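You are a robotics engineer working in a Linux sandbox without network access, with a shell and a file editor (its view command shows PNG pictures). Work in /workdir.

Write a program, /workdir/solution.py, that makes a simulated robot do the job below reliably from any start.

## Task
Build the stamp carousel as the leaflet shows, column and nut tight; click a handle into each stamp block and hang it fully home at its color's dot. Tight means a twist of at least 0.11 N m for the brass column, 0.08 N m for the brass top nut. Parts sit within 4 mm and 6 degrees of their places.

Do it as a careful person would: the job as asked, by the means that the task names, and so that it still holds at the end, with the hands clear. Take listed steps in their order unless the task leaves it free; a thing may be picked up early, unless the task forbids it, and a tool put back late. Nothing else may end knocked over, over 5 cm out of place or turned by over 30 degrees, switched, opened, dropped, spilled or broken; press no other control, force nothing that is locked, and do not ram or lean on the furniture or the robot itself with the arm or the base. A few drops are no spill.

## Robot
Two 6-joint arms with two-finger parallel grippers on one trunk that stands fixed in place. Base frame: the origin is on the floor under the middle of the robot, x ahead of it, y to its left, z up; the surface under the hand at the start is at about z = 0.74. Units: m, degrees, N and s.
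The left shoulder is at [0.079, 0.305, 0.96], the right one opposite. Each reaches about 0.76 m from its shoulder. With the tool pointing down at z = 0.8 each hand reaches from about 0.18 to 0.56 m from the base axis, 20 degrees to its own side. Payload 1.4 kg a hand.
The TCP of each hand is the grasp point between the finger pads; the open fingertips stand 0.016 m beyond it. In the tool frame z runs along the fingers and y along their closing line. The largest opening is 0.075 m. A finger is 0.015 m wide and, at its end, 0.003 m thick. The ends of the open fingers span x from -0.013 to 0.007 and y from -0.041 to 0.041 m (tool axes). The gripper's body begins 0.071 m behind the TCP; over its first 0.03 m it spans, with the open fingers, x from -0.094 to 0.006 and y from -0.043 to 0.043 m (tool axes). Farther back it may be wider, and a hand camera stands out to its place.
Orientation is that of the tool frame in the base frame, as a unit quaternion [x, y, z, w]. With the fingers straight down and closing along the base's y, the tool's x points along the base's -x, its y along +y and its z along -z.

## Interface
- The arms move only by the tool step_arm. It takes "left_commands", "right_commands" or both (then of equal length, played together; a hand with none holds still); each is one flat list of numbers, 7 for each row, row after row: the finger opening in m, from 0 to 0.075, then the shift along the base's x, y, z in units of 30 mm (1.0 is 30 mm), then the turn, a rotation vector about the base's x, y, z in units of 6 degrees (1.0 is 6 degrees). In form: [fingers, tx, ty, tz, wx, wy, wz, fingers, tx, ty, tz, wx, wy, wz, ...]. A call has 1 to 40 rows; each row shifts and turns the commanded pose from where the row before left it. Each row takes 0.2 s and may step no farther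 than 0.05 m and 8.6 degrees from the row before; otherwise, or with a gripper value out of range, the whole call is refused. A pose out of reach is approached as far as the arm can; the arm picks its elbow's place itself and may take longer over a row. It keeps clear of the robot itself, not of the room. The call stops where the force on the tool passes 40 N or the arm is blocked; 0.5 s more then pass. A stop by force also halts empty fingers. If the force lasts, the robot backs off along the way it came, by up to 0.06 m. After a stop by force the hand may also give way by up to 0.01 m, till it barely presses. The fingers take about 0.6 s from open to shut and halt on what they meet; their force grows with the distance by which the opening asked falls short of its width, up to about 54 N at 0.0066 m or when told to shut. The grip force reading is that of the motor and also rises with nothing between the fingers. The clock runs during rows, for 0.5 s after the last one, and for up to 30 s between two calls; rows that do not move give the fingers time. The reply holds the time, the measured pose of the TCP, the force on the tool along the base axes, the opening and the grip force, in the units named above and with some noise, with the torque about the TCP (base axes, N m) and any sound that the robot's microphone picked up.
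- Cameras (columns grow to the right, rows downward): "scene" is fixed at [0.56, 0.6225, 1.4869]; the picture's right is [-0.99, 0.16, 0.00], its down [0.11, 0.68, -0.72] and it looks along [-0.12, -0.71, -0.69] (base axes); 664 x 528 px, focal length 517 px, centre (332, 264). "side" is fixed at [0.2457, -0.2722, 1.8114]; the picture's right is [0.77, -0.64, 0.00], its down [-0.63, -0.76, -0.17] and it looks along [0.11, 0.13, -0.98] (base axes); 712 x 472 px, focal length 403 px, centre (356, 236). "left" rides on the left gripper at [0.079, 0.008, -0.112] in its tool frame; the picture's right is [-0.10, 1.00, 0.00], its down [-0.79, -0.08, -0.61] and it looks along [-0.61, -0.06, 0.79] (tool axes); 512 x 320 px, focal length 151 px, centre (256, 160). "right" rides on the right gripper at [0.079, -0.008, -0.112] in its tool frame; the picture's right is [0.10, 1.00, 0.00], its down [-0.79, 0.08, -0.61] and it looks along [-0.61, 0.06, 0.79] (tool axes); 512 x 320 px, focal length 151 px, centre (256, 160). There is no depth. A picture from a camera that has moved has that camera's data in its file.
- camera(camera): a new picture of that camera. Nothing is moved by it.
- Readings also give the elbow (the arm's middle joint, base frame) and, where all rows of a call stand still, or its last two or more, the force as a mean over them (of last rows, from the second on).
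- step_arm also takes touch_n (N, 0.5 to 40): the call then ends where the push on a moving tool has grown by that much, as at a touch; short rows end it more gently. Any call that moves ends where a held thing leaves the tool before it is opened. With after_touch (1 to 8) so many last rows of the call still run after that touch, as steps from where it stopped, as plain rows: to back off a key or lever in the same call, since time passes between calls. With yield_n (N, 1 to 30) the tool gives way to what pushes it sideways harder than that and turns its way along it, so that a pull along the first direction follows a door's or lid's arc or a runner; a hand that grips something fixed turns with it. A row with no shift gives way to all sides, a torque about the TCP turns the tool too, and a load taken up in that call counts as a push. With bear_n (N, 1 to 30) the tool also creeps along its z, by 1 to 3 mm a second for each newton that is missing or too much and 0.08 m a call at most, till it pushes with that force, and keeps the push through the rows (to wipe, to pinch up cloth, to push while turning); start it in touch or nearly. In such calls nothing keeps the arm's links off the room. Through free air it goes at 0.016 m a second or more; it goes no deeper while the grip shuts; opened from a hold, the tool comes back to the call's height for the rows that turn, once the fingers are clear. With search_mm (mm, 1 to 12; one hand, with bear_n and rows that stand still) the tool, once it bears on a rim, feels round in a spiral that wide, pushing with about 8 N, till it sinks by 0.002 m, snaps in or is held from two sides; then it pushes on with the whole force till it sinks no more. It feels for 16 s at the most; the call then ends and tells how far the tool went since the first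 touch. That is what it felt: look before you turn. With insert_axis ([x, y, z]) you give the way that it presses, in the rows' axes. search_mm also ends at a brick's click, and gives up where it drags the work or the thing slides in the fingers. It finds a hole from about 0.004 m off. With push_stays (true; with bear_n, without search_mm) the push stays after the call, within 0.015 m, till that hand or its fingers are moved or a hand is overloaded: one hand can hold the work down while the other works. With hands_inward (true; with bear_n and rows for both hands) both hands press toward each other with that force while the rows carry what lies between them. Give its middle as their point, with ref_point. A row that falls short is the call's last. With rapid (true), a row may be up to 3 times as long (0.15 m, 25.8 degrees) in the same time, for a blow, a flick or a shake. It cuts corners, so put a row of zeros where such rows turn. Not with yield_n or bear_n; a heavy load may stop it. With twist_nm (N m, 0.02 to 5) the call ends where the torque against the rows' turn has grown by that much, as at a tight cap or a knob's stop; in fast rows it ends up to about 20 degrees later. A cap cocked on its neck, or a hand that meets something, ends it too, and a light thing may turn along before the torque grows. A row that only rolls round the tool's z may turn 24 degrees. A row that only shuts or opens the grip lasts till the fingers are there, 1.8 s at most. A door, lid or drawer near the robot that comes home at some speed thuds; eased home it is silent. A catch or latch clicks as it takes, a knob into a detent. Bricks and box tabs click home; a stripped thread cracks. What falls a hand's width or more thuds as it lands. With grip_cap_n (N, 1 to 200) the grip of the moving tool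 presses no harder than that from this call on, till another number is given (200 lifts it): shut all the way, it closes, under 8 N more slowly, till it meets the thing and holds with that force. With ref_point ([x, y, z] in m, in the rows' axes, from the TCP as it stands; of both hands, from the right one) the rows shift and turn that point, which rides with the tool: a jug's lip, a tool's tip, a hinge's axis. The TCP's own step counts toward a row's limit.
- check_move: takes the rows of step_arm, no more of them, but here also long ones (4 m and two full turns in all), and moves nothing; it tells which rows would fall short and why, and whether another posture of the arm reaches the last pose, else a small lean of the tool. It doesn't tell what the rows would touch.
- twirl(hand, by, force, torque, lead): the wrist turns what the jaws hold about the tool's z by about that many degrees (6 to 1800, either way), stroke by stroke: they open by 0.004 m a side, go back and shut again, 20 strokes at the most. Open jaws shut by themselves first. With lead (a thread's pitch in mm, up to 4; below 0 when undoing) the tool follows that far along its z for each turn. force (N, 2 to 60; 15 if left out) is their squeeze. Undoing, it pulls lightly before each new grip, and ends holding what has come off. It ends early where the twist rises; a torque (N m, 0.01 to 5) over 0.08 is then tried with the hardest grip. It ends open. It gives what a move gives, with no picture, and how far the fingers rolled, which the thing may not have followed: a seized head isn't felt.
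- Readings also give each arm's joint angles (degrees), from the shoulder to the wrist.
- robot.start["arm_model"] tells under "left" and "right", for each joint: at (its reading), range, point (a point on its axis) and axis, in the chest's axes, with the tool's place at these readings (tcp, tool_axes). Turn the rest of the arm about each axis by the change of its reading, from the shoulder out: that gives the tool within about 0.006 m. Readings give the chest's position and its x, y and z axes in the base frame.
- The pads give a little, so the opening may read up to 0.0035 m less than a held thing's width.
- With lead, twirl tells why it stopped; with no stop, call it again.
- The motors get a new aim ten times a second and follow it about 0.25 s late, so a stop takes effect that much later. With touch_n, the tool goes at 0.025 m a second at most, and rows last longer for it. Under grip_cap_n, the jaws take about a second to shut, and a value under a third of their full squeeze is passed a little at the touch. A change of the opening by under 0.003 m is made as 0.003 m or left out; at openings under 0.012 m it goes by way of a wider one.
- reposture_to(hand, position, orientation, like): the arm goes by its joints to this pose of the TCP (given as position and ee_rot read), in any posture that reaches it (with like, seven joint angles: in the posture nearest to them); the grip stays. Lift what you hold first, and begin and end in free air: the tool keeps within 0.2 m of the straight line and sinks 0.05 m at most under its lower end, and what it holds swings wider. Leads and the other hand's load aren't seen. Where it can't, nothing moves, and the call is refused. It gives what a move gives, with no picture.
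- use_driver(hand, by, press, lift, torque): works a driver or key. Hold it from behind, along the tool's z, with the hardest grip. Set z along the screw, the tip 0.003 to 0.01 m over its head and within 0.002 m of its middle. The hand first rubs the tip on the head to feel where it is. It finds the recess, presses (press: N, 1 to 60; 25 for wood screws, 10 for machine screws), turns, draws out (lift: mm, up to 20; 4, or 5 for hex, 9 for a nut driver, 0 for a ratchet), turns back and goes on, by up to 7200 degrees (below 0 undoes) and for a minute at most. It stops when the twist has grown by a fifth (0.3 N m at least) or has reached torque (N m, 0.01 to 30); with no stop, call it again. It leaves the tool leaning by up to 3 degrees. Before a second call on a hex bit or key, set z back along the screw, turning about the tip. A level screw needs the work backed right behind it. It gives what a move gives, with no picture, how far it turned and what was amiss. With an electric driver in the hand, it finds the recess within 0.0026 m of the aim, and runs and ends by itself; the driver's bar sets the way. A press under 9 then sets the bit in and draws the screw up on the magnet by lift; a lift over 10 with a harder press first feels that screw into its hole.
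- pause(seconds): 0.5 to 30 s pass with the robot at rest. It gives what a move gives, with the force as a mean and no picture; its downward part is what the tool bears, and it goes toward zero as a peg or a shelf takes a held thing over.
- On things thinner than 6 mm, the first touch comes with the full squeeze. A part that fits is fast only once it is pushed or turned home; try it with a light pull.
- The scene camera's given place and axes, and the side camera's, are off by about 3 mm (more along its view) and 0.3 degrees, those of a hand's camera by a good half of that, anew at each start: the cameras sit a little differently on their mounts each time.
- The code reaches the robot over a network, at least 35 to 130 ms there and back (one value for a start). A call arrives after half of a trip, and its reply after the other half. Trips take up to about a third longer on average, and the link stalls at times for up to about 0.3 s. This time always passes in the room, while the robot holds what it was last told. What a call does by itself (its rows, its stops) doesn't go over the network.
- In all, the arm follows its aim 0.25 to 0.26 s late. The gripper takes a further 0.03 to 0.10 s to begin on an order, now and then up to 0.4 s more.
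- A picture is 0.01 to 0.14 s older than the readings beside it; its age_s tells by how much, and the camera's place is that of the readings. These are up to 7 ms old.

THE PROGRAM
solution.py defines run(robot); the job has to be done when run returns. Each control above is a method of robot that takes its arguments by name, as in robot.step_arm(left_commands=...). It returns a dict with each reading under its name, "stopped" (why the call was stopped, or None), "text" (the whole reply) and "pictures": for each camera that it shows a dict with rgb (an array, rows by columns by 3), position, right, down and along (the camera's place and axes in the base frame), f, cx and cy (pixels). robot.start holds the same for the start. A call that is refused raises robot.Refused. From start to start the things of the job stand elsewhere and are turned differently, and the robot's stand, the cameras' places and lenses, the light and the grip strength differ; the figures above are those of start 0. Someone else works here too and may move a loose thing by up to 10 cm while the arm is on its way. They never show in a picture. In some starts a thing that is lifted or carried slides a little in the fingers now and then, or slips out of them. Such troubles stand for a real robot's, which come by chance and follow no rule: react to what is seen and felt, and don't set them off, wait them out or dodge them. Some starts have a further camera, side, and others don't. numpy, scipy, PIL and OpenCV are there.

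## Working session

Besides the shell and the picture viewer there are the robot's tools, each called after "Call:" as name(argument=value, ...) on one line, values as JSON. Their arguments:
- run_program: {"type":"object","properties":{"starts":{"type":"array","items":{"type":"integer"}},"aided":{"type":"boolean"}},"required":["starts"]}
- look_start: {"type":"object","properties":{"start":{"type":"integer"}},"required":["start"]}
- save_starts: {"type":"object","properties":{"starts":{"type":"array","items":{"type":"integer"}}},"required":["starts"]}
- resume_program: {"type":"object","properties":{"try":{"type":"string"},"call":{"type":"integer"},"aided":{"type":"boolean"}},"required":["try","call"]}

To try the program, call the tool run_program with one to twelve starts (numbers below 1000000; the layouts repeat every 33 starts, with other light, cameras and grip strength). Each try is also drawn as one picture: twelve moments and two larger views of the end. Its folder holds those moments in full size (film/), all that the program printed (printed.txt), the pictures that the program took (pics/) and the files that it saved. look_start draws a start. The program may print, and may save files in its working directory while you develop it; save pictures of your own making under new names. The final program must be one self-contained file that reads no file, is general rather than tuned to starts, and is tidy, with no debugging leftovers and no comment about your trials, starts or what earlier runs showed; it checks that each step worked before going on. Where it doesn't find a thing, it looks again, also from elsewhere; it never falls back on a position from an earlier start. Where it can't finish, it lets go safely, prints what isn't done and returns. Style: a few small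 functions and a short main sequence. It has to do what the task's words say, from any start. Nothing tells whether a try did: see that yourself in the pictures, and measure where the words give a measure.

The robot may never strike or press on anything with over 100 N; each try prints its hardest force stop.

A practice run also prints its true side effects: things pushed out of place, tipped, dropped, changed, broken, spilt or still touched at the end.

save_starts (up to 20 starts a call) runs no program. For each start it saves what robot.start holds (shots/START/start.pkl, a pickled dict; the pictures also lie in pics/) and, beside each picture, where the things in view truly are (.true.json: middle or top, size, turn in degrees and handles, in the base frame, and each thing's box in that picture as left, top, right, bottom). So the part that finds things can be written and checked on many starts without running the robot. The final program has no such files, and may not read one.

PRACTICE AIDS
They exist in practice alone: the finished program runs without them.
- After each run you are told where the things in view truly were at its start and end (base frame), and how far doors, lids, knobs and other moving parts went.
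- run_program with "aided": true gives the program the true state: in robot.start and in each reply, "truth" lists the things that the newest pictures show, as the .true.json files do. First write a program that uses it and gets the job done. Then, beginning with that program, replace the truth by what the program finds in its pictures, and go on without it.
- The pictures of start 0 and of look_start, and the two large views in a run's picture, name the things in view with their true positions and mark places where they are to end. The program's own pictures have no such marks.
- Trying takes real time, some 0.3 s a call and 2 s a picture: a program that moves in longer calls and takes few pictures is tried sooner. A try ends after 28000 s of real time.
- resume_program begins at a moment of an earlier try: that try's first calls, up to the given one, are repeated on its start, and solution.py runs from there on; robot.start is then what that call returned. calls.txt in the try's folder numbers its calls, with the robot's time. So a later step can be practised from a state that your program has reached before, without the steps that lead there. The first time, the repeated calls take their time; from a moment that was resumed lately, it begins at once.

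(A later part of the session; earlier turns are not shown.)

```bash
cd /workdir && wc -l src/*.py && cat src/00_geometry.py src/10_calibration.py src/20_arm.py
```

```text
  205 src/00_geometry.py
  240 src/10_calibration.py
  202 src/20_arm.py
  195 src/30_shapes.py
  160 src/40_vision.py
  122 src/50_table.py
  196 src/60_plan.py
  339 src/70_skills.py
  172 src/80_job.py
   51 src/85_main.py
 1882 total
"""Builds the stamp carousel with two arms.

The hands' true poses come from matching the table's wood grain in the hand cameras against the
scene camera.  Parts are found by colour and measured by fitting their turned outlines to edges.
Poses are 4 x 4 matrices; a part's z runs up its axis from its bottom.
"""
from functools import lru_cache, partial
from itertools import product

import cv2
import numpy as np
from scipy.spatial import ConvexHull, cKDTree
from scipy.spatial.transform import Rotation

TABLE = 0.74
UP = np.array([0.0, 0.0, 1.0])
DOWN = np.diag([-1.0, 1.0, -1.0])
OPEN = 0.075
RANDOM = np.random.default_rng(0)


class Trouble(Exception):
    """A step did not work out."""


# ---------------------------------------------------------------- geometry

def unit(v):
    return v / (np.linalg.norm(v, axis=-1, keepdims=True) + 1e-12)


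def norm(v):
    return np.linalg.norm(v, axis=-1)


def turn(rotvec):
    return Rotation.from_rotvec(rotvec).as_matrix()


def rotvec(matrix):
    return Rotation.from_matrix(matrix[..., :3, :3]).as_rotvec()


def level(degrees):
    """Horizontal unit vectors with these bearings."""
    radians = np.radians(degrees)
    return np.stack([np.cos(radians), np.sin(radians), 0 * radians], -1)


def circle(count):
    return level(np.arange(count) * 360 / count)


def bearing(v):
    return np.degrees(np.arctan2(v[..., 1], v[..., 0]))


def angle(a, b):
    return np.degrees(np.arccos(np.clip((unit(a) * unit(b)).sum(-1), -1, 1)))


def swing(a, b):
    """The shortest rotation that takes direction a to direction b."""
    return turn(unit(np.cross(a, b + 1e-9)) * np.radians(angle(a, b))[..., None])


def attitude(yaw, lean=0.0, toward=0.0):
    """Tool axes: fingers down, turned by yaw, then leant so that they point toward a bearing."""
    return turn(np.radians(lean) * level(toward - 90)) @ turn(np.radians(yaw) * UP) @ DOWN


def frame(place=(0, 0, 0), axes=np.eye(3)):
    pose = np.zeros(np.broadcast_shapes(np.shape(place)[:-1], axes.shape[:-2]) + (4, 4))
    pose[..., :3, :3], pose[..., :3, 3], pose[..., 3, 3] = axes, place, 1
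    return pose


def spot(pose, height=0.0):
    """The point at a height along a pose's z."""
    return pose[..., :3, 3] + height * axis(pose)


def axis(pose):
    return pose[..., :3, 2]


def spin(degrees):
    """Turns about z."""
    return frame(axes=turn(np.multiply.outer(np.radians(degrees), UP)))


def pitch(degrees):
    """Turns about y."""
    return frame(axes=turn(np.multiply.outer(np.radians(degrees), [0, 1, 0])))


def inverse(pose):
    return np.linalg.inv(pose)


def carry(pose, points):
    """Points given in a pose's axes, as seen from outside."""
    return points @ np.swapaxes(pose[..., :3, :3], -1, -2) + pose[..., None, :3, 3]


def nudged(pose, change, pivot=0.0):
    """A pose shifted by change[:3] and turned by change[3:] about a point of its axis."""
    axes = turn(change[..., 3:]) @ pose[..., :3, :3]
    return frame(spot(pose, pivot) + change[..., :3] - pivot * axes[..., 2], axes)


def difference(goal, pose):
    """The change that takes a pose to the goal."""
    return np.concatenate([spot(goal) - spot(pose), rotvec(goal @ inverse(pose))], -1)


def at_height(p, z):
    return p * [1, 1, 0] + UP * z


# ---------------------------------------------------------------- pictures

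COLOURS = ['red', 'orange', 'yellow', 'green', 'blue', 'purple']

# Log ratios to the table's wood: spread of red/green and green/blue, then (brightness, red/green, green/blue)
# from shade to glare.
PALETTE = {
    'wood': [(.02, .03), (-1.1, -.13, -.27), (-.77, -.05, -.16), (-.54, -.02, -.08), (-.1, 0, 0), (.3, -.04, -.07)],
    'cork': [(.02, .03), (-.8, .02, -.09), (-.5, .04, -.02), (-.05, .06, .08), (.2, .04, .06)],
    'dark': [(.04, .045), (-1.4, -.32, -.46), (-.7, -.2, -.29), (0, -.14, -.18)],
    'walnut': [(.055, .05), (-1.3, -.02, -.35), (-.85, .09, -.2), (-.55, .1, -.13), (-.25, .03, -.14)],
    'brass': [(.045, .09), (-.9, .09, .06), (-.57, .11, .24), (-.2, .06, .31), (.2, -.02, .16), (.45, -.07, .04)],
    'red': [(.1, .05), (-1.1, .35, -.38), (-.8, .48, -.31), (-.55, .58, -.22), (-.3, .63, -.2), (0, .33, -.17)],
    'orange': [(.06, .1), (-1.0, .2, -.22), (-.75, .35, -.03), (-.55, .39, .13), (-.1, .34, .24), (.15, .22, .07)],
    'yellow': [(.03, .1), (-1.0, 0, -.08), (-.68, .05, .23), (-.3, .06, .45), (0, .05, .54), (.2, .03, .36)],
    'green': [(.08, .06), (-1.05, -.48, -.05), (-.55, -.54, .13), (-.25, -.57, .2), (0, -.36, .08)],
    'blue': [(.06, .05), (-1.05, -.44, -.6), (-.27, -.47, -.58), (0, -.3, -.44)],
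    'purple': [(.06, .08), (-.9, .12, -.63), (-.23, .19, -.66), (0, .07, -.45)]}


class View:
    """A picture with the pose of its camera, and each material's share in each pixel."""

    def __init__(self, picture):
        self.eye = np.array(picture['position'], float)
        self.axes = turn(rotvec(np.array([picture['right'], picture['down'], picture['along']], float).T))
        self.f = picture['f']
        self.centre = np.array([picture['cx'], picture['cy']]) - 0.5
        log = np.log(picture['rgb'].astype(np.float32) + 4)
        self.tones = np.dstack([log[..., :2] - log[..., 1:], log.mean(2)])
        self.wood = wood_pixels(self.tones)
        self.shares = material_shares(self.tones, self.wood)
        self.clear = np.ones(log.shape[:2], np.float32)

    def project(self, points):
        d = (points - self.eye) @ self.axes
        return self.centre + self.f * d[..., :2] / np.maximum(d[..., 2:], 1e-4)

    def cover(self, mask, corners):
        """Zeroes a mask where a convex solid shows."""
        if ((corners - self.eye) @ self.axes[:, 2]).min() > 0.01:
            cv2.fillConvexPoly(mask, cv2.convexHull(np.int32(self.project(corners) * 8)), 0, shift=3)

    def share(self, material, pixels):
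        return lookup(self.shares[material], pixels) / 255


def hit(eye, rays, z=TABLE):
    return eye + rays * (z - eye[..., 2:]) / np.minimum(rays[..., 2:], -1e-6)


def lookup(image, pixels, outside=0.0):
    """Bilinear samples of an image at pixels given as (..., 2)."""
    flat = np.clip(pixels, -99, 9999).astype(np.float32).reshape(-1, 2)
    padded = np.concatenate([flat, np.zeros((256 - len(flat) % 256, 2), np.float32)]).reshape(-1, 256, 2)
    found = cv2.remap(image, padded, None, cv2.INTER_LINEAR, borderValue=[outside] * 4)
    return found.reshape((-1,) + image.shape[2:])[:len(flat)].reshape(pixels.shape[:-1] + image.shape[2:])


def blur(image, sigma):
    return cv2.GaussianBlur(image, (0, 0), sigma)


def wood_pixels(tones):
    """The mask of bare table, known by the picture's main brownish tint."""
    tint = blur(tones[..., :2], 0.8)
    likely = (tint[..., 0] > 0.04) & (tint[..., 0] < 0.32) & (tint[..., 1] > 0.08) & (tint[..., 1] < 0.5)
    middle = np.median(tint[likely], axis=0) if likely.any() else np.array([0.14, 0.18])
    near = np.all(np.abs(tint - middle) < [0.07, 0.13], axis=-1).astype(np.uint8)
    return cv2.erode(cv2.medianBlur(near, 3), np.ones((5, 5)))


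def material_shares(tones, wood):
    lit = tones[wood > 0] if wood.any() else tones.reshape(-1, 3)
    lit = np.median(lit[lit[:, 2] >= np.median(lit[:, 2])], axis=0)
    red, green, bright = np.moveaxis(blur(tones, 0.6) - lit, -1, 0)
    odds = {}
    for material, (spread, *nodes) in PALETTE.items():
        levels, reds, greens = np.array(nodes).T
        miss = (((red - np.interp(bright, levels, reds)) / spread[0]) ** 2
                + ((green - np.interp(bright, levels, greens)) / spread[1]) ** 2
                + ((bright - np.clip(bright, levels[0], levels[-1])) / 0.15) ** 2)
        odds[material] = np.float32((1 + miss / 8) ** -5 / np.prod(spread))
    total = sum(odds.values()) + 1.0
    return {material: np.uint8(255 * value / total) for material, value in odds.items()}

# ---------------------------------------------------------------- arm model and its calibration

JOINTS = [0, 1, 3, 4, 5, 6]
OFFSET = np.radians([[0.4, -0.4, 0.6, 0.0, 1.0, 0.0], [0.5, 0.7, 0.7, 2.2, 2.0, 2.5]])      # mean and doubt
FLEX = np.radians([[0.0, 0.05, -0.04, 0.45, 1.0, 0.1], [0.001, 0.02, 0.05, 0.1, 0.2, 0.2]])     # per N m
WORKING = np.radians([15.0, 30.0, 95.0, 55.0, 90.0, 0.0])


class Chain:
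    """Forward and inverse kinematics of one arm, in radians."""

    def __init__(self, model, chest):
        self.zero = np.radians(model['at'])[JOINTS]
        self.limits = np.radians(model['range'])[JOINTS].T
        self.points = np.array(model['point'])[JOINTS] + chest
        self.axes = unit(np.array(model['axis'])[JOINTS])
        self.tcp = np.array(model['tcp']) + chest
        self.tool = turn(rotvec(np.array(model['tool_axes']).T))
        tcp, tool, points, axes = self.frames(np.radians([0, 0, 90, 0, 90, 0]))
        wrist = at_height(points[4], points[3, 2])
        self.root, self.mirror = at_height(points[0], points[1, 2]), np.sign(axes[0, 2])
        self.shoulder, self.upper = norm(points[1] - self.root), norm(points[2] - points[1])
        self.fore, self.link, self.lever = points[3] - points[2], norm(wrist - points[3]), (tcp - wrist) @ tool

    def frames(self, q):
        """The tool's place and axes, and a point on each joint's axis with its direction."""
        R, t, points, axes = np.eye(3), np.zeros(3), [], []
        for point, axis, step in zip(self.points, self.axes, turn(self.axes * (q - self.zero)[:, None])):
            points.append(R @ point + t)
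            axes.append(R @ axis)
            R = R @ step
            t = points[-1] - R @ point
        return R @ self.tcp + t, R @ self.tool, np.array(points), np.array(axes)

    def pose(self, q):
        return frame(*self.frames(q)[:2])

    def solve(self, tool):
        """The joint angles for tool poses; nan where they are out of reach."""
        x, y, z = np.moveaxis(tool[..., :3, :3], -1, 0)
        wrist = spot(tool) - tool[..., :3, :3] @ self.lever - self.root
        outward = level(bearing(wrist))
        dip = np.arctan2(-z[..., 2], (z * outward).sum(-1))
        far = norm(wrist[..., :2]) - self.shoulder - self.link * np.cos(dip)
        high = wrist[..., 2] + self.link * np.sin(dip)
        span, upper, fore = np.hypot(far, high), self.upper, norm(self.fore)
        with np.errstate(invalid='ignore'):
            lift = np.pi / 2 - np.arctan2(high, far) - np.arccos((upper ** 2 + span ** 2 - fore ** 2) / (2 * upper * span))
            elbow = np.arccos((span ** 2 - upper ** 2 - fore ** 2) / (2 * upper * fore)) + np.arctan2(*self.fore[::-2])
        over = np.sin(dip)[..., None] * outward + np.cos(dip)[..., None] * UP
        aside = np.arcsin(np.clip((np.cross(z, UP) * outward).sum(-1), -1, 1))
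        roll = np.arctan2((y * over).sum(-1), -(x * over).sum(-1))
        return np.stack([self.mirror * np.radians(bearing(wrist)), lift, elbow, dip - lift - elbow + np.pi / 2,
                         np.pi / 2 - self.mirror * aside, self.mirror * roll], -1)

    def load(self, q):
        """Rough gravity torque on each joint."""
        p, R, points, axes = self.frames(q)
        centres = np.array([points[0], (points[1] + points[2]) / 2, (points[2] + points[3]) / 2,
                            points[4], points[5], p + R @ [-0.035, 0, -0.1]])
        weights = 9.8 * np.array([0, 1.3, 1.0, 0.45, 0.4, 0.7])
        levers = (weights[None, :, None] * (centres[None] - points[:, None]) * np.triu(np.ones((6, 6)))[..., None])
        return (np.cross(levers.sum(1), -UP) * axes).sum(1)


class Grain:
    """The table's wood grain as the scene camera shows it from above."""
    CELL = 0.002

    def __init__(self, view):
        self.eye = view.eye.copy()
        grid = self.grid([0.15, -0.95], [0.95, 0.85])
        self.corner = grid[0, 0, :2]
        self.layers = np.zeros(grid.shape[:2] + (4,), np.float32)
        self.add(view)

    def add(self, view):
        """Fills in what the scene camera did not show so far."""
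        grain, seen = self.stripes(view, self.grid([0.15, -0.95], [0.95, 0.85]))
        layers = np.dstack([grain, seen, *np.gradient(grain, self.CELL)])
        new = (cv2.erode(seen, np.ones((3, 3))) > 0) & (self.layers[..., 1] == 0)
        self.layers[new] = layers[new]

    @classmethod
    def grid(cls, low, high):
        x, y = np.meshgrid(*[np.arange(a, b, cls.CELL) for a, b in zip(low, high)], indexing='ij')
        return np.dstack([x, y, np.full_like(x, TABLE)])

    @staticmethod
    def stripes(view, grid):
        both = lookup(np.dstack([view.tones[..., 2], view.wood]), view.project(grid))
        seen = (both[..., 1] > 0.99).astype(np.float32)
        fine, coarse = [blur(both[..., 0] * seen, s) / (blur(seen, s) + 1e-4) for s in (1.0, 4.0)]
        grain = (fine - coarse) * seen
        return grain / (np.sqrt(blur(grain ** 2, 8) / (blur(seen, 8) + 1e-3)) + 0.005), seen

    def samples(self, view, count):
        """Rays to bare table near a hand camera, with the grain seen along them."""
        grid = self.grid(view.eye[:2] - 0.36, view.eye[:2] + 0.36)
        grain, seen = self.stripes(view, grid)
        rays = grid - view.eye
        reach = np.linalg.norm(rays, axis=-1)
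        good = (cv2.erode(seen, np.ones((3, 3))) > 0) & (reach < 0.45) & (rays[..., 2] < -0.3 * reach)
        pick = np.random.default_rng(0).permutation(good.sum())[:count]
        return rays[good][pick], grain[good][pick], good.sum()

    def at(self, points, error):
        """Grain, validity and slope at table points, given the scene camera's error."""
        seen = hit(self.eye, (points - self.eye - error[:3]) @ turn(error[3:]))
        return lookup(self.layers, ((seen[..., :2] - self.corner) / self.CELL)[..., ::-1])

    def match(self, eye, rays, grain, error):
        """Correlation, and normal equations for a shift and turn of the hand camera and of the scene camera."""
        points = hit(eye, rays)
        found = self.at(points, error)
        good = found[:, 1] > 0.99
        if good.sum() < 200:
            return 0.0, np.zeros((12, 12)), np.zeros(12)
        points, found, grain = points[good], found[good], grain[good]
        columns = []
        for origin, sign in ((eye, 1), (self.eye, -1)):
            d = points - origin
            slope = np.c_[found[:, 2:], -(found[:, 2:] * d[:, :2]).sum(1) / d[:, 2]] * sign
            columns += [slope, np.cross(d, slope)]
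        J, miss = np.hstack(columns), grain - found[:, 0]
        weighted = J.T / (1 + (miss / 0.7) ** 2) / 6
        return np.corrcoef(grain, found[:, 0])[0, 1], weighted @ J, weighted @ miss

    def polish(self, eye, rays, grain, error, x, doubt, rounds):
        """Refines a shift and turn x of the camera whose inverse covariance is doubt."""
        for _ in range(rounds):
            score, H, g = self.match(eye + x[:3], rays @ turn(x[3:]).T, grain, error)
< truncated lines 350-362 >
...:400] @ turn(guesses[:, 3:]).transpose(0, 2, 1))
        order = np.argsort(-self.at(points, error)[..., 0] @ grain[:400])[:tries // 400 + 2]
        fits = [self.polish(view.eye, rays[:1200], grain[:1200], error, guesses[i], doubt, 5) for i in order]
        score, x = self.polish(view.eye, rays, grain, error, max(fits, key=lambda f: f[0])[1], doubt, 5)
        return x if score > 0.78 else None


class Calibration:
    """Kalman filter over the scene camera's error and each arm's offsets, sag, camera mount and base."""
    STRAY = np.diag([0.0006] * 3 + [np.radians(0.15)] * 3) ** 2      # what the model leaves open in one pose
    SLOTS = {'left': slice(6, 27), 'right': slice(27, 48)}

    def __init__(self, chains):
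        self.grain = None
        self.state = np.zeros(48)
        self.covariance = np.diag(np.r_[[0.004] * 3, [0.005] * 3, np.zeros(42)] ** 2)
        for name, slot in self.SLOTS.items():
            p, _, points, axes = chains[name].frames(WORKING)
            tied = np.eye(21)
            tied[18:, :6] = -np.cross(axes, p - points).T       # the offsets hardly move the fingertips
            doubt = np.r_[OFFSET[1], FLEX[1], [0.0012] * 3, [0.003] * 3, [0.004] * 3]
            self.state[slot] = tied @ np.r_[OFFSET[0], FLEX[0], np.zeros(9)]
            self.covariance[slot, slot] = tied @ np.diag(doubt ** 2) @ tied.T

    def bend(self, arm, q):
        """How far the links lie from where the motors read."""
        values = self.state[self.SLOTS[arm.name]]
        return values[:6] + values[6:12] * arm.chain.load(q)

    def base(self, arm):
        return self.state[self.SLOTS[arm.name]][18:]

    def pose(self, arm, q):
        return frame(self.base(arm)) @ arm.chain.pose(q + self.bend(arm, q))

    def freeze(self, views):
        """Fixes the scene camera's error, and with it the frame to measure in; moves earlier views into that frame."""
        known = np.linalg.solve(self.covariance[:6, :6] + 1e-12 * np.eye(6), self.covariance[:6])
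        self.covariance = self.covariance - self.covariance[:, :6] @ known
        for view in views:
            x = self.grain.register(view, self.state[:6], np.diag([0.004] * 3 + [0.006] * 3) ** 2)
            if x is not None:
                view.eye, view.axes = view.eye + x[:3], turn(x[3:]) @ view.axes

    def place_scene(self, view):
        view.eye = view.eye + self.state[:3]
        view.axes = turn(self.state[3:6]) @ view.axes

    def predict(self, arm, view, mount):
        """Sets a hand's view to the modelled pose; returns that pose's derivative by the state."""
        slot = self.SLOTS[arm.name]
        values = self.state[slot]
        p, R, points, axes = arm.chain.frames(arm.q + self.bend(arm, arm.q))
        eye = p + R @ (mount[0] + values[12:15])
        view.eye, view.axes = eye + values[18:], R @ turn(values[15:18]) @ mount[1]
        joints = np.r_[np.cross(axes, eye - points).T, axes.T]
        J = np.zeros((6, len(self.state)))
        J[:, slot] = np.c_[joints, joints * arm.chain.load(arm.q), np.kron(np.eye(2), R), np.eye(6, 3)]
        return J

    def spread(self, J):
        """Covariance of a hand camera's pose against the grain map."""
        J = J.copy()
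        J[:, :6] -= np.eye(6)
        J[:3, 3:6] -= np.cross(np.eye(3), [0.4, 0, TABLE] - self.grain.eye).T
        return J @ self.covariance @ J.T

    def place_hand(self, arm, view):
        """Gives a hand's view its true pose and learns from it; returns what the model misses, or None."""
        p, R = arm.chain.frames(arm.q)[:2]
        mount = R.T @ (view.eye - p), R.T @ view.axes
        J = self.predict(arm, view, mount)
        for stray in (self.STRAY, 30 * self.STRAY):     # a stretched arm lies farther off the model
            x = self.grain.register(view, self.state[:6], self.spread(J) + 6 * stray)
            if x is not None:
                break
        else:
            return None
        eye, axes = view.eye, view.axes = view.eye + x[:3], turn(x[3:]) @ view.axes
        _, H, g = self.grain.match(eye, *self.grain.samples(view, 6000)[:2], self.state[:6])
        before, n = self.state.copy(), len(self.state)
        prior = np.linalg.inv(np.block([[self.covariance, np.zeros((n, 6))], [np.zeros((6, n)), stray]]))
        for _ in range(2):
            J = self.predict(arm, view, mount)
            off = np.r_[view.eye - eye, rotvec(view.axes @ axes.T)] - J @ (self.state - before)
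            A = np.r_[np.c_[J, np.eye(6)], np.eye(6, n + 6)]
            covariance = np.linalg.inv(A.T @ H @ A + prior)
            step = covariance @ A.T @ (g - H[:, :6] @ off)
            self.state = before + step[:n]
        self.covariance = covariance[:n, :n]
        self.predict(arm, view, mount)
        shift = step[n:n + 3] + np.cross(step[n + 3:], spot(self.pose(arm, arm.q)) - view.eye)
        view.eye, view.axes = view.eye + step[n:n + 3], turn(step[n + 3:]) @ view.axes
        return np.r_[shift, step[n + 3:]]



# ---------------------------------------------------------------- moving an arm

SLACK = np.radians([[0.2, 0.25, 0.42, 0.24, 0.35, 0.3], [0, 0.04, 0, 0, 0, 0]])     # half dead band, and more per N m
STIFFNESS = np.array([80.0, 80.0, 80.0, 10.0, 10.0, 10.0])      # N m per radian


def eased(count):
    """Shares of a way for rows that start and end gently."""
    speeds = np.minimum(np.minimum(np.arange(count), np.arange(count)[::-1]) + 1, 4)
    return np.cumsum(speeds) / speeds.sum()


def body_gap(tools):
    """How far fingertips, camera, gripper and wrist stay from where the robot keeps them off its plate and shoulders."""
    points = carry(tools, np.array([[0, 0, 0.01], [0.09, 0, -0.12], [-0.09, 0, -0.07], [-0.044, 0, -0.2]]))
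    plate = norm(np.maximum(points[..., ::2] - [0.14, 0.84], 0)) - 0.06
    shoulders = norm(np.maximum(np.abs(np.abs(points) - [0.06, 0.3, 0.5]) - [0, 0, 0.5], 0)) - 0.08
    return np.min([plate, shoulders, points[..., 0] - 0.05], (0, -1))


class Arm:
    """Moves one hand by its true pose, making up for the joints' friction and give."""

    def __init__(self, rig, name):
        self.rig, self.name = rig, name
        self.sign = 1 if name == 'left' else -1
        self.chain = Chain(rig.robot.start['arm_model'][name], np.array(rig.robot.start['chest position']))
        self.side = np.zeros(6)         # where the motors' aim stands within the dead bands
        self.push = np.zeros(3)         # the force that the hand is to exert
        self.fix = np.eye(4)            # what the model missed in the last picture, in tool axes
        self.opening = OPEN
        self.load = self.hold = None        # the part in the hand, and how it is held
        self.mishaps = []       # poses at which something went wrong
        self.home = frame([0.22, 0.35 * self.sign, 0.95], attitude(0))
        self.read(rig.robot.start)

    @property
    def other(self):
        return self.rig.arms[self.sign > 0]

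    def read(self, reply):
        q = np.radians(reply[self.name + '_joint angles'])[JOINTS]
        p, R, points, axes = self.chain.frames(q)
        read = Rotation.from_quat(reply[self.name + '_ee_rot']).as_matrix()
        J = np.r_[15 * np.cross(axes, p - points).T, axes.T, np.eye(6)]
        miss = np.r_[15 * (reply[self.name + '_position'] - p), rotvec(read @ R.T), np.zeros(6)]
        self.q = q + np.linalg.lstsq(J, miss, rcond=None)[0]        # both readings are rounded
        self.width = reply[self.name + '_grip_width']
        self.force = np.array(reply[self.name + '_ft_force'])
        self.torque = np.array(reply[self.name + '_ft_torque'])

    def pose(self, q=None):
        return self.rig.calibration.pose(self, self.q if q is None else q) @ self.fix

    def links(self, tool):
        return self.chain.solve(frame(-self.rig.calibration.base(self)) @ tool @ inverse(self.fix))

    def joints(self, tool):
        """Motor angles that bring the hand truly to a pose."""
        q = links = self.links(tool)
        if np.isnan(links).any():
            raise Trouble(f'the {self.name} hand cannot reach {np.round(spot(tool), 3)}')
        for _ in range(2):
            q = links - self.rig.calibration.bend(self, q)
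        return q

    def room(self, tools):
        """How many degrees the joints stay from their limits, from a straight elbow and from the body at these poses."""
        links = self.links(tools)
        q = links - self.rig.calibration.bend(self, WORKING)
        room = np.minimum(q - self.chain.limits[0], self.chain.limits[1] - q).min(-1)
        elbow = np.degrees(np.minimum(links, self.chain.solve(tools))[..., 2])
        return np.nan_to_num(np.min([np.degrees(room), (elbow - 22) / 2.5, 500 * body_gap(tools)], 0), nan=-90)

    def straight(self, goal, step=0.02):
        """Motor angles along a straight line to a pose."""
        start, turns = self.pose(), np.degrees(np.abs(self.joints(goal) - self.q)) / [2, 1.5, 2, 3, 4, 5]
        change = difference(goal, start)
        return [self.joints(nudged(start, change * share)) for share in eased(int(max(norm(change[:3]) / step, *turns)) + 2)]

    def slack(self, q):
        return SLACK[0] + SLACK[1] * np.abs(self.chain.load(q))

    def aim(self, q):
        """The commanded pose that holds the arm at q against friction and the push."""
        p, _, points, axes = self.chain.frames(q)
        return self.chain.pose(q + self.side * self.slack(q) + np.cross(axes, p - points) @ self.push / STIFFNESS)

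    def rows(self, path, push=None):
        """Rows of step_arm for a path of motor angles, along which the push changes evenly."""
        rows, before, aim = [], self.q, self.aim(self.q)
        for q, force in zip(path, np.linspace(self.push, self.push if push is None else push, len(path) + 1)[1:]):
            self.side, self.push = np.clip(self.side + (q - before) / np.radians(0.12), -1, 1), force
            change = difference(self.aim(q), aim)
            shift, twist = change[:3], np.degrees(change[3:])
            count = int(max(norm(shift) / 0.049, norm(twist) / 8.5)) + 1
            rows += [[self.opening, *(shift / 0.03 / count), *(twist / 6 / count)]] * count
            before, aim = q, nudged(aim, change)
        return rows

    def play(self, rows, **options):
        """Runs rows; returns why they were stopped, or None."""
        for first in range(0, len(rows), 40):
            commands = [float(x) for x in np.ravel(rows[first:first + 40])]
            reply = self.rig.call('step_arm', **{self.name + '_commands': commands}, **options)
            if reply['stopped'] or 'out of reach' in reply['text']:
                self.side = np.zeros(6)
                return reply['stopped'] or 'out of reach'
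        return None

    def follow(self, path, push=None):
        stopped = self.play(self.rows(path, push))
        if stopped:
            raise Trouble(f'the {self.name} arm stopped: {stopped}')
        self.side = np.clip(self.side + (path[-1] - self.q) / self.slack(self.q), -1, 1)

    def line(self, goal, step=0.02):
        self.follow(self.straight(goal, step))

    def press(self, push):
        """Changes the force that the hand exerts, staying where it is."""
        if norm(push - self.push):
            self.follow([self.q] * (int(norm(push - self.push) / 2) + 1), push)

    def settle(self, goal, within, tip, along):
        """Nudges a point of the hand until it is that near its goal across a direction, and within 2 mm along it.
        Returns False where something is in the way."""
        asked, target = np.zeros(3), carry(goal, tip[None])[0]
        start = carry(self.pose(), tip[None])[0]
        for count in range(10):
            at = carry(self.pose(), tip[None])[0]
            if norm(asked - (at - start)) > 0.025:
                self.line(frame(at - start - asked) @ self.pose())
                return norm(target - at) < 0.007
            _, _, points, axes = self.chain.frames(self.q)
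            moves, miss, across = np.cross(axes, at - points), target - at, np.eye(3) - np.outer(along, along)
            if norm(miss) > 0.006 or norm(difference(goal, self.pose())[3:]) > np.radians(2.5 + count / 4):
                asked += miss
                self.line(goal, 0.005)
                continue
            if abs(miss @ along) > 0.002 * (1 + count / 8):
                steps = [np.linalg.pinv(moves.T * np.isin(range(6), (big, 3, 4)), 0.1) @ miss for big in (1, 2)]
                step = min(steps, key=lambda step: norm(step @ moves - miss) + 0.05 * norm(step))
            elif norm(across @ miss) > within * (1 + count / 8):
                step = np.linalg.pinv(across @ moves.T * np.isin(range(6), (3, 4)), 0.3) @ miss     # the wrist sticks least
            else:
                break
            asked += step @ moves
            self.follow([self.q + step / 2, self.q + step])
        return True

    def grip(self, opening, force=200):
        self.opening = opening
        self.play([[opening, 0, 0, 0, 0, 0, 0]], grip_cap_n=force)

    def look(self):
        """A picture of the hand's camera with its true pose."""
        view = View(self.rig.robot.camera(camera=self.name)['pictures'][self.name])
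        change = self.rig.calibration.place_hand(self, view)
        model = self.rig.calibration.pose(self, self.q)
        self.fix = np.eye(4) if change is None else inverse(model) @ nudged(model, change)
        return self.rig.mask_hands(view)


class Rig:
    """The robot with its two arms and their calibration, and what it knows of the table and the parts."""

    def __init__(self, robot):
        self.robot = robot
        self.arms = self.left, self.right = Arm(self, 'left'), Arm(self, 'right')
        self.calibration = Calibration({arm.name: arm.chain for arm in self.arms})
        self.table = self.builder = self.site = None
        self.parts, self.heard = [], ''
        self.stock = ['foot', 'column', 'wheel', 'nut'] + [f'{colour} block' for colour in COLOURS] + ['handle'] * 6

    def call(self, control, **arguments):
        try:
            reply = getattr(self.robot, control)(**arguments)
        except self.robot.Refused as refusal:
            raise Trouble(f'{control} was refused: {refusal}')
        for arm in self.arms:
            arm.read(reply)
        self.heard += ' '.join(line for line in reply['text'].split('\n') if line.startswith('heard'))
        return reply

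    def mask_hands(self, view):
        for arm in self.arms:
            for piece in hand(arm.width).pieces:
                view.cover(view.clear, carry(arm.pose(), piece))
        view.clear = cv2.erode(view.clear, np.ones((3, 3)))
        return view

    def scene(self):
        view = View(self.robot.camera(camera='scene')['pictures']['scene'])
        if self.calibration.grain is None:
            self.calibration.grain = Grain(view)
        else:
            self.calibration.grain.add(view)
        self.calibration.place_scene(view)
        return self.mask_hands(view)
```

```bash
cd /workdir && cat src/30_shapes.py src/40_vision.py src/50_table.py
```

```text
# ---------------------------------------------------------------- shapes of the parts and the hands

class Shape:
    """A turned solid, in mm.  Its profile runs from the bottom's middle outward and up, as (height, radius);
    a word in it names the material from there on.  Its rests are the ways that it may lie about, as the
    height of its middle over the table and the tilt of its axis; dots are (material, middle, radius)."""

    def __init__(self, profile, middle, rests, dots=()):
        corners, self.materials = [], []
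        for entry in profile:
            if isinstance(entry, str):
                material = entry
            else:
                corners.append(entry)
                self.materials.append(material)
        self.corners, self.middle, self.rests, self.dots = np.array(corners) / 1000, middle / 1000, rests, dots
        self.height, self.radius = self.corners.max(0)
        self.material = self.materials[np.searchsorted(self.corners[:, 0] >= self.middle, True) - 1]
        self.table = self.distances()
        self.surface = self.skin(min(0.008, self.radius / 3))[0]
        self.probes = self.spread_probes()

    def distances(self):
        """Signed distance to the surface, on a grid of millimetres over height and radius."""
        s, r = np.meshgrid(np.arange(-0.04, self.height + 0.04, 0.001), np.arange(0, self.radius + 0.04, 0.001))
        grid, sides = np.dstack([s, r])[:, :, None] - self.corners[:-1], np.diff(self.corners, axis=0)
        share = np.clip((grid * sides).sum(-1) / (sides ** 2).sum(-1), 0, 1)
        distance = norm(grid - share[..., None] * sides).min(-1)
        outline = np.float32(self.corners * 1000)
        inside = [cv2.pointPolygonTest(outline, (a * 1000, b * 1000 + 0.01), False) > 0 for a, b in zip(s.flat, r.flat)]
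        return np.where(np.reshape(inside, s.shape), -distance, distance).astype(np.float32)

    def gap(self, local):
        """Distance from points in the shape's own axes to its surface, up to 4 cm."""
        cells = np.stack([local[..., 2] + 0.04, norm(local[..., :2])], -1) * 1000
        return lookup(self.table, cells, 0.04)

    def skin(self, spacing):
        """Points on the surface with their normals and materials."""
        points, normals, materials = [], [], []
        for a, b, material in zip(self.corners, self.corners[1:], self.materials):
            count = int(norm(b - a) / spacing) + 1
            for s, r in a + np.outer((np.arange(count) + 0.5) / count, b - a):
                around = circle(int(2 * np.pi * r / spacing) + 3)
                points.append(around * r + UP * s)
                normals.append(unit(around * (b - a)[0] - UP * (b - a)[1]))
                materials += [material] * len(around)
        return np.vstack(points), np.vstack(normals), np.array(materials)

    def spread_probes(self):
        """Points just under the surface by material, and points just off it with their normals."""
        points, normals, materials = self.skin(0.003)
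        pick = RANDOM.permutation(np.flatnonzero(materials == self.material))[:70]
        inside = [(self.material, points[pick] - 0.002 * normals[pick], 1.0)]
        inside += [(material, middle + circle(3) * radius / 3, 0.25) for material, middle, radius in self.dots]
        pick = RANDOM.permutation(np.flatnonzero(self.gap(points + 0.006 * normals) > 0.005))[:140]
        halo, normals = points[pick] + 0.006 * normals[pick], normals[pick]
        if self.radius > 0.05:
            halo, normals = circle(30) * (self.radius + 0.012), np.zeros((30, 3))
        return inside, halo, normals

    def edges(self, eye):
        """Points of the outline as seen from an eye in the shape's own axes: place, tangent, outward, material."""
        found, sides = [], unit(np.diff(self.corners, axis=0))
        spacing = max(0.0015, self.radius / 12)
        for a, b, (ds, dr), material in zip(self.corners, self.corners[1:], sides, self.materials):
            count = int(norm(b - a) / spacing)
            for s, r in a + np.outer((np.arange(count) + 0.5) / max(count, 1), b - a):
                graze = (r * ds + dr * (eye[2] - s)) / (ds * norm(eye[:2]) + 1e-9)
                if abs(graze) < 1:
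                    for out in level(bearing(eye) + np.degrees(np.arccos(graze)) * np.array([1, -1])):
                        found.append((out * r + UP * s, out * dr + UP * ds, out * ds - UP * dr, material))
        for i, (s, r) in enumerate(self.corners[1:-1]):
            for out in circle(int(2 * np.pi * r / spacing) + 1):
                point, normals = out * r + UP * s, [out * ds - UP * dr for ds, dr in sides[i:i + 2]]
                facing = [normal @ (eye - point) > 0 for normal in normals]
                if facing[0] != facing[1]:
                    found.append((point, np.cross(UP, out), sum(normals), self.materials[i + facing[1]]))
                elif facing[0] and self.materials[i] != self.materials[i + 1]:
                    found.append((point, np.cross(UP, out), out * sides[i, 1] + UP * sides[i, 0], self.materials[i]))
        for material, middle, radius in self.dots:
            found += [(middle + out * radius, np.cross(UP, out), out, material) for out in circle(20)]
        points, tangents, outward, materials = map(np.array, zip(*found))
        rays = points[:, None] + unit(eye - points)[:, None] * np.geomspace(0.002, 0.13, 70)[:, None]
        seen = self.gap(rays).min(1) > -0.0005
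        return points[seen], tangents[seen], outward[seen], materials[seen]

    def hulls(self):
        """Convex pieces that make up the solid."""
        rings = [circle(16) * r + UP * s for s, r in self.corners]
        return [np.vstack(pair) for pair in zip(rings, rings[1:])]


def block(colour):
    return ['dark', (0, 0), (0, 17), colour, (2.5, 17), (2.5, 19), (20, 19), (21, 18), 'dark']


def handle(tip):
    grip = [(13, 8), (16, 5), (37.5, 5), (38.5, 11.3), (45, 12.3), (52, 11.8), (57, 8.5), (59, 4), (59, 0)]
    return ['brass', (tip + 9, 8), 'walnut'] + [(tip + height, radius) for height, radius in grip]


SLOT = {colour: -60 * i for i, colour in enumerate(COLOURS)}       # bearings on the wheel
SHAPES = {
    'foot': Shape(['dark', (0, 0), (0, 62), (5, 62), (7, 59), (18, 19), (20, 17), (20, 3.6), (30, 3.6), (30, 0)], 6, [(6, 0)]),
    'wheel': Shape(['dark', (0, 0), (0, 76), (4, 76), (4, 13), (22, 13), (22, 4.3), (12, 4.3), (12, 0)], 3, [(3, 0)],
                   [(colour, level(SLOT[colour]) * 0.0313 + UP * 0.0043, 0.0077) for colour in COLOURS]),
    **{f'{colour} stamp': Shape(block(colour) + handle(12), 11, [(11, 0), (17.5, 97)]) for colour in COLOURS},
    **{f'{colour} block': Shape(block(colour) + [(21, 4), (12, 4), (12, 0)], 11, [(11, 0), (19, 90)]) for colour in COLOURS},
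    'column': Shape(['brass', (0, 0), (0, 15), (3, 15), (12, 9), (76, 8.5), (81, 12.5), (84, 12.5), (84, 4), (108, 4),
                     (108, 2.7), (117, 2.7), (117, 0)], 42, [(14, 91.5), (42, 0)]),
    'nut': Shape(['brass', (0, 0), (0, 9), (4, 9), (7, 13), (18, 13), (22, 7.5), (24, 0)], 12, [(12, 0), (13, 90)]),
    'handle': Shape(['walnut', (0, 0), (0, 3.6), 'brass', (8.5, 3.8)] + handle(0), 47,
                    [(12.3, 90), (36, 45), (52, 0), (12.3, 103), (27.3, 90), (12, 180)]),
    'knob': Shape(['walnut', (49.5, 0)] + handle(12)[-7:], 59, [])}


class Part:
    """A part with its pose: on the table, in a hand, or built into the carousel."""

    def __init__(self, kind, pose):
        self.kind, self.shape, self.mount = kind, SHAPES[kind], pose
        self.holder, self.score, self.turned = None, 1.0, 0.0
        self.built = self.sure = False      # let go of in the carousel, and seen to be right there

    @property
    def pose(self):
        return self.holder.pose() @ self.mount if self.holder else self.mount

    @pose.setter
    def pose(self, pose):
        self.mount = inverse(self.holder.pose()) @ pose if self.holder else pose

    @property
    def middle(self):
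        return spot(self.pose, self.shape.middle)

    @property
    def surface(self):
        return carry(self.pose, self.shape.surface)

    def pass_to(self, arm):
        """Notes that a hand, or none, holds the part from now on."""
        pose = self.pose
        if self.holder:
            self.holder.load = None
        if arm:
            arm.load = self
        self.holder = arm
        self.pose = pose


def slab(*levels):
    """Corners of a convex piece of the hand, from levels (z, least x, most x, least y, most y) in mm."""
    return np.array([[x, y, z] for z, *box in levels for x in box[:2] for y in box[2:]]) / 1000


FINGER = [slab((17.5, -12, 4, 0, 3), (-2, -29, 5, 0, 9)),
          slab((-2, -29, 5, 0, 9), (-25, -55, 5, 0, 17), (-55, -85, 5, 0, 26), (-66, -85, 6, 0, 29))]
BODY = [slab((-61, -94, 6, -43, 43), (-85, -94, 6, -43, 43)),
        slab((-85, -75, -13, -31, 31), (-200, -75, -13, -31, 31))]
CAMERA_AND_WRIST = [slab((-106, 0, 99, -25, 25), (-135, 0, 99, -25, 25)),
                    slab((-130, -90, 0, -45, 45), (-275, -90, 0, -45, 45))]
PAD = np.array([-0.004, 0.0, 0.008])        # the middle of the finger pads


class Hand:
    """The solid of a hand in its tool axes."""

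    def __init__(self, opening):
        self.pieces = [(piece + [0, opening / 2, 0]) * [1, side, 1] for piece in FINGER for side in (1, -1)] + BODY
        hulls = [ConvexHull(piece) for piece in self.pieces + CAMERA_AND_WRIST]
        self.planes = [np.unique(hull.equations.round(5), axis=0) for hull in hulls]
        edges = [pair for hull in hulls for pair in hull.points[hull.simplices[:, :2]]]
        self.corners = np.vstack([hull.points for hull in hulls])
        points = [np.linspace(a, b, int(norm(b - a) / 0.012) + 2) for a, b in edges] + [self.corners]
        self.surface = np.unique(np.vstack(points).round(4), axis=0)

    def gap(self, local):
        """Roughly the distance from points to the hand, up to 4 cm."""
        gaps = np.full(local.shape[:-1], 0.04)
        near = (np.abs(local - [0, 0, -0.13]) < [0.14, 0.11, 0.19]).all(-1)
        gaps[near] = np.min([(planes[:, :3] @ local[near].T + planes[:, 3:]).max(0) for planes in self.planes], 0)
        return np.minimum(gaps, 0.04)


@lru_cache(maxsize=None)
def whole_millimetre_hand(millimetres):
    return Hand(millimetres / 1000)


def hand(opening):
    return whole_millimetre_hand(round(opening * 1000))


# ---------------------------------------------------------------- finding and measuring parts

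GRID, CELL = Grain.grid([0.15, -0.9], [0.95, 0.8])[::2, ::2], 2 * Grain.CELL


def climb(score, size, rounds=5, count=250):
    """The x, in standard deviations of its prior, for which a log likelihood is highest."""
    mean, covariance = np.zeros(size), np.eye(size)
    for _ in range(rounds):
        x = mean + RANDOM.standard_normal((count, size)) @ np.linalg.cholesky(covariance).T * 1.3
        best = x[np.argsort(norm(x) ** 2 / 2 - score(x))[:count // 10]]
        mean, covariance = best.mean(0), np.cov(best.T) + 0.04 * covariance
    return mean


def sights(views, points, others):
    """The best views of some points, each with a mask of what neither hands nor other parts hide, and a weight."""
    found, centre = [], points.mean(0)
    for view in views:
        depth = (centre - view.eye) @ view.axes[:, 2]
        clear = lookup(view.clear, view.project(points)).mean()
        if depth > 0.03 and clear > 0.02:
            found.append((view, min(view.f / depth / 800, 1.0), clear))
    masked = []
    for view, weight, _ in sorted(found, key=lambda entry: -entry[1] * entry[2])[:4]:
        mask = view.clear.copy()
        rays = points[:, None] + unit(view.eye - points)[:, None] * np.arange(0.006, 0.2, 0.003)[:, None]
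        for other in others:
            if norm(other.middle - centre) < 0.3 and other.shape.gap(carry(inverse(other.pose), rays)).min() < 0:
                for hull in other.shape.hulls():
                    view.cover(mask, carry(other.pose, hull))
        masked.append((view, mask, weight))
    return masked


def sample(part):
    """Some points of a part's surface, clear of its two ends."""
    points = part.shape.surface[np.abs(part.shape.surface[:, 2] / part.shape.height - 0.55) < 0.44]
    return carry(part.pose, points[::len(points) // 60 + 1])


def agreement(shape, poses, masked):
    """How well the pictures' colours bear out these poses: near 1 for the true one."""
    inside, halo, normals = shape.probes
    total = np.zeros(len(poses))
    for material, points, importance in inside + [(shape.material, halo, -0.6)]:
        points, have, seen = carry(poses, points), 0.0, 0.02
        for view, mask, weight in masked:
            pixels = view.project(points)
            weights = weight * lookup(mask, pixels)
            if importance < 0:
                gaze = unit(spot(poses[0]) - view.eye) @ poses[:, :3, :3]
                weights = weights * np.exp(-(gaze @ normals.T / 0.3) ** 2)
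            have, seen = have + (weights * view.share(material, pixels)).mean(1), seen + weights.mean(1)
        total = total + importance * have / seen
    return total / sum(importance for _, _, importance in inside)


def edge_strengths(shape, pose, view, mask):
    """For each point of the outline: how edge-like the picture is across it, and how a change of pose moves it."""
    points, tangents, outward, materials = shape.edges(carry(inverse(pose), view.eye[None])[0])
    points, R = carry(pose, points), pose[:3, :3]
    pixels = view.project(points)
    slopes = (view.project(points[:, None] + 1e-4 * np.eye(3)) - pixels[:, None]) / 1e-4
    normals = unit(np.einsum('ni,nij->nj', tangents @ R.T, slopes))[:, ::-1] * [1, -1]
    pull = np.einsum('nij,nj->ni', slopes, normals)
    sign = np.sign((pull * (outward @ R.T)).sum(1))[:, None]
    lines = pixels[:, None] + (normals * sign)[:, None] * np.arange(-20, 21)[:, None] / 2
    tones = lookup(blur(view.tones, 0.6), lines) * [2.2, 2.0, 1.0]
    step = norm(tones[:, 5:-3] - tones[:, 3:-5])
    own = np.zeros(lines.shape[:2])
    for material in set(materials):
        own[materials == material] = view.share(material, lines[materials == material])
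    own = (own[:, :-2] + own[:, 1:-1] + own[:, 2:]) / 3
    strength = step / (step + 0.2) * (0.25 + own[:, :-6] * (1 - own[:, 6:]))
    seen = lookup(mask, lines[:, 16:25]).min(1) > 0.5
    moves = np.c_[pull, np.cross(points - spot(pose, shape.middle), pull)] * sign
    return np.float32(strength[seen]), moves[seen]


def fit(shape, pose, masked, freedom):
    """Fits a pose to the pictures.  The rows of freedom are its likely shifts and turns about its middle."""
    moved = lambda x: nudged(pose, x @ freedom, shape.middle)
    x = climb(lambda x: 150 * agreement(shape, moved(x), masked), len(freedom), 3, 150)
    for scale in (0.5, 0.25):
        found = [edge_strengths(shape, moved(x), view, mask) for view, mask, _ in masked]
        if sum(len(strength) for strength, _ in found) < 12:
            return pose, 0.0
        strength, moves = map(np.concatenate, zip(*found))
        likely = np.log(0.06 + strength)

        def score(step):
            across = np.clip(16 + 2 * step * scale @ freedom @ moves.T, 0, 32)
            cells = np.dstack([across, np.broadcast_to(np.arange(len(moves)), across.shape)])
            return 0.5 * lookup(likely, cells).sum(1) + (norm(step) ** 2 - norm(x + step * scale) ** 2) / 2
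        x = x + scale * climb(score, len(freedom), 6)
    return moved(x), agreement(shape, moved(x)[None], masked)[0]


def resting(shape, shift=0.003):
    """The freedom of a part that lies or stands on something."""
    tilt = 0.07 if shape is SHAPES['handle'] else 0.005
    return np.diag([shift, shift, 0.0005, tilt, tilt, 0.08])


def material_map(views, grid, material):
    """The share of a material at points, over the views that show them."""
    have, seen = 0.0, 0.1
    for view in views:
        pixels = view.project(grid)
        weights = lookup(view.clear, pixels) * np.clip(view.f / norm(grid - view.eye) / 800, 0, 1)
        have, seen = have + weights * view.share(material, pixels), seen + weights
    return np.float32(have / seen)


def peaks(shape, views, allowed, height, count):
    """Places where the middle of such a shape may be."""
    grid = GRID + UP * height / 1000
    share, sigma = material_map(views, grid, shape.material), 0.45 * shape.radius / CELL
    blob = (blur(share, sigma) - 0.7 * blur(share, 2.5 * sigma)) * allowed
    tops = (blob == cv2.dilate(blob, np.ones((7, 7)))) & (blob > 0.08)
    return grid[tops][np.argsort(-blob[tops])[:count]]


def guess(shape, masked, place, rest):
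    """The best pose of a shape that rests in a given way near a place, and its agreement."""
    long = shape.height > 0.1
    count = 500 if shape.dots or long else 150 if rest[1] % 180 else 40
    spread, best = 0.02 if long else 0.003 + shape.radius / 15, (-1.0, None)
    for scale in (1.0, 0.5, 1.0, 1.0) if long else (1.0, 0.5):
        middles = place + RANDOM.normal(0, spread * scale, (count, 3)) * [1, 1, 0]
        poses = frame(middles) @ spin(RANDOM.uniform(0, 360, count)) @ pitch(rest[1]) @ frame(-UP * shape.middle)
        start = poses[agreement(shape, poses, masked).argmax()]
        moved = lambda x: nudged(start, x @ np.diag([spread / 2, spread / 2, 0, 0, 0, 0.15])[[0, 1, 5]], shape.middle)
        pose = moved(climb(lambda x: 150 * agreement(shape, moved(x), masked), 3, 3, 50))
        best = max(best, (agreement(shape, pose[None], masked)[0], pose), key=lambda entry: entry[0])
        place = spot(best[1], shape.middle)
        if best[0] < 0.12:
            break
    return best


def search(kind, count, views, allowed, known):
    """Finds up to so many parts of a kind, clear of those that are known."""
    shape, likely, found = SHAPES[kind], [], []
    for rank, rest in enumerate(shape.rests):
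        for place in peaks(shape, views, allowed, rest[0], count + 3):
            score, pose = guess(shape, sights(views, place + circle(8) * shape.radius, known), place, rest)
            likely.append((score - rank * (0.015 if kind == 'handle' else 0.2), pose))
    for score, pose in sorted(likely, key=lambda entry: -entry[0]):
        part = Part(kind, pose)
        core = carry(pose, UP * np.linspace(0.2, 0.9, 6)[:, None] * shape.height)
        apart = all(other.shape.gap(carry(inverse(other.pose), core)).min() > 0.003 for other in known + found)
        if score > 0.1 and apart and len(found) < count:
            part.pose, part.score = fit(shape, pose, sights(views, sample(part), known + found), resting(shape))
            if part.score > 0.35:
                found.append(part)
    return found


# ---------------------------------------------------------------- the table, and keeping clear of what is on it

def patches(mask, size):
    """The convex hulls of a mask's large patches that are so many cells wide, the largest first."""
    wide = cv2.morphologyEx(np.uint8(mask), cv2.MORPH_OPEN, np.ones((size, size)))
    outlines = cv2.findContours(wide, cv2.RETR_EXTERNAL, cv2.CHAIN_APPROX_SIMPLE)[0]
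    return [cv2.fillConvexPoly(np.zeros_like(wide), cv2.convexHull(outline), 1)
            for outline in sorted(outlines, key=cv2.contourArea, reverse=True) if cv2.contourArea(outline) > 400]


def distance_map(mask):
    return (cv2.distanceTransform(np.uint8(mask == 0), cv2.DIST_L2, 5) - 0.5) * CELL


def on_map(image, points, outside):
    return lookup(image, ((points[..., :2] - GRID[0, 0, :2]) / CELL)[..., ::-1], outside)


class Table:
    """The table's top, the cork rack on it, and large things that are no parts."""
    RACK = np.array([0.05, 0.0825, 0.015])      # its corner from the middle of its underside

    def __init__(self, views):
        self.bare = blur(material_map(views, GRID, 'wood') + material_map(views, GRID, 'cork'), 1) > 0.62
        self.top = (patches(self.bare, 7) or [np.uint8(self.bare)])[0]
        self.edge, self.clutter = distance_map(1 - self.top), np.ones_like(self.top, np.float32)
        cork = material_map(views, GRID + UP * self.RACK, 'cork') * self.top
        place = GRID.reshape(-1, 3)[blur(cork, 9).argmax()]
        rim = np.array([[x, y, 0] for x, y in product(np.linspace(-1, 1, 15), repeat=2) if max(abs(x), abs(y)) == 1])
        inner, outer = [np.vstack([rim * (self.RACK + side * far) for far in (0.003, 0.008, 0.02)]) for side in (-1, 1)]
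        placed = lambda x: nudged(frame(place), x @ np.diag([0.012, 0.02, 0, 0, 0, 0.5])[[0, 1, 5]])
        contrast = lambda poses: (on_map(cork, carry(poses, inner), 0.0) - on_map(cork, carry(poses, outer), 0.0)).sum(1)
        self.rack = placed(climb(lambda x: 5 * contrast(placed(x)), 3, 8))

    def note_clutter(self, parts):
        covered = (self.top > self.bare) & (self.rack_gap(GRID) > 0.02)
        for part in parts:
            covered &= norm((GRID - part.middle)[..., :2]) > part.shape.radius + 0.025
        self.clutter = distance_map(sum(patches(covered, 13), 0 * self.top))

    def rack_gap(self, points):
        return (np.abs(carry(inverse(self.rack), points)) - self.RACK).max(-1)

    def gap(self, points):
        """How far points stay from the rack and the clutter."""
        return np.minimum(self.rack_gap(points), np.maximum(on_map(self.clutter, points, 1.0), points[..., 2] - TABLE - 0.3))


def others_than(rig, part):
    """Surface points of all parts but one."""
    return np.vstack([np.zeros((0, 3))] + [other.surface for other in rig.parts if other is not part])


def obstacles(arm):
    """Surface points of all that an arm must not touch on its way."""
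    return np.vstack([others_than(arm.rig, arm.load), carry(arm.other.pose(), hand(arm.other.width).surface)])


def clearance(rig, solid, poses, cloud):
    """How far a solid stays from everything at each of these poses.  The flat table may be come nearer to."""
    surface = carry(poses, solid.surface)
    gaps = np.minimum(2.5 * (surface[..., 2] - TABLE), rig.table.gap(surface) if rig.table else 1.0)
    return np.minimum(gaps.min(-1), solid.gap(carry(inverse(poses), cloud)).min(-1, initial=1.0))


def free_room(rig, places, *without):
    """The radius of bare table round some places."""
    room = np.minimum(on_map(rig.table.edge, places, 0.0), rig.table.gap(places))
    for part in rig.parts:
        if part not in without and not part.holder:
            room = np.minimum(room, cKDTree(part.surface[:, :2]).query(places[..., :2])[0])
    return room


def raised(arm, q, degrees):
    """Motor angles with the shoulder drawn back, which lifts the hand and, as far as can be, keeps its lean."""
    return np.clip(q + np.radians(degrees) * np.array([0, -1, 0, 1, 0, 0]), *(arm.chain.limits + [[0.04], [-0.04]]))


def through(corners):
    """Motor angles for rows that start and end gently and pass the given ones."""
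    corners = np.array(corners)
    sizes = np.degrees(np.abs(np.diff(corners, axis=0))) / [4.5, 4.5, 5.5, 7, 7, 8]
    ends = np.r_[0, np.cumsum(sizes.max(1) + 1e-6)]
    along = ends[-1] * eased(int(0.9 * ends[-1]) + 4)
    return np.array([np.interp(along, ends, joint) for joint in corners.T]).T


def path_clearance(arm, path, cloud):
    tools = np.array([arm.pose(q) for q in path])
    gaps = np.minimum(clearance(arm.rig, hand(max(arm.opening, arm.width)), tools, cloud), body_gap(tools) + 0.025)
    if arm.load:
        gaps = np.minimum(gaps, clearance(arm.rig, arm.load.shape, tools @ arm.load.mount, cloud))
    return gaps


def travel(arm, goal):
    """Takes the hand to a pose, over whatever is in the way.  An idle other hand is parked first."""
    if not arm.other.load and norm(spot(arm.other.pose()) - spot(arm.other.home)) > 0.03:
        swing_over(arm.other, arm.other.joints(arm.other.home))
    swing_over(arm, arm.joints(goal))


def swing_over(arm, goal):
    """Moves the motors to a goal along the first of ever wider ways that is free."""
    cloud, best = obstacles(arm), (-1.0, None)
    wanted = np.clip(0.8 * path_clearance(arm, [arm.q, goal], cloud).min(), 0.001, 0.025)
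    backs = [arm.pose() @ frame(-UP * far) for far in (0.06, 0.12)]
    starts = [arm.q] + [arm.joints(back) for back in backs if arm.room(back) > 0]
    for start, (first, second) in product(starts, sorted(product((0, 6, 13, 22, 32), repeat=2), key=sum)):
        path = through([arm.q, start, raised(arm, start, first), raised(arm, goal, second), goal])
        gaps = path_clearance(arm, (path[1:] + path[:-1]) / 2, cloud)
        apart = np.minimum(np.abs(path - arm.q).max(1), np.abs(path - goal).max(1))[1:]
        spare = (gaps - np.interp(np.degrees(apart), [2, 9], [wanted, 0.028])).min()
        best = max(best, (spare, path), key=lambda entry: entry[0])
        if spare > 0:
            break
    if best[0] < -0.02:
        raise Trouble(f'the {arm.name} hand finds no free way')
    arm.follow(best[1])
```

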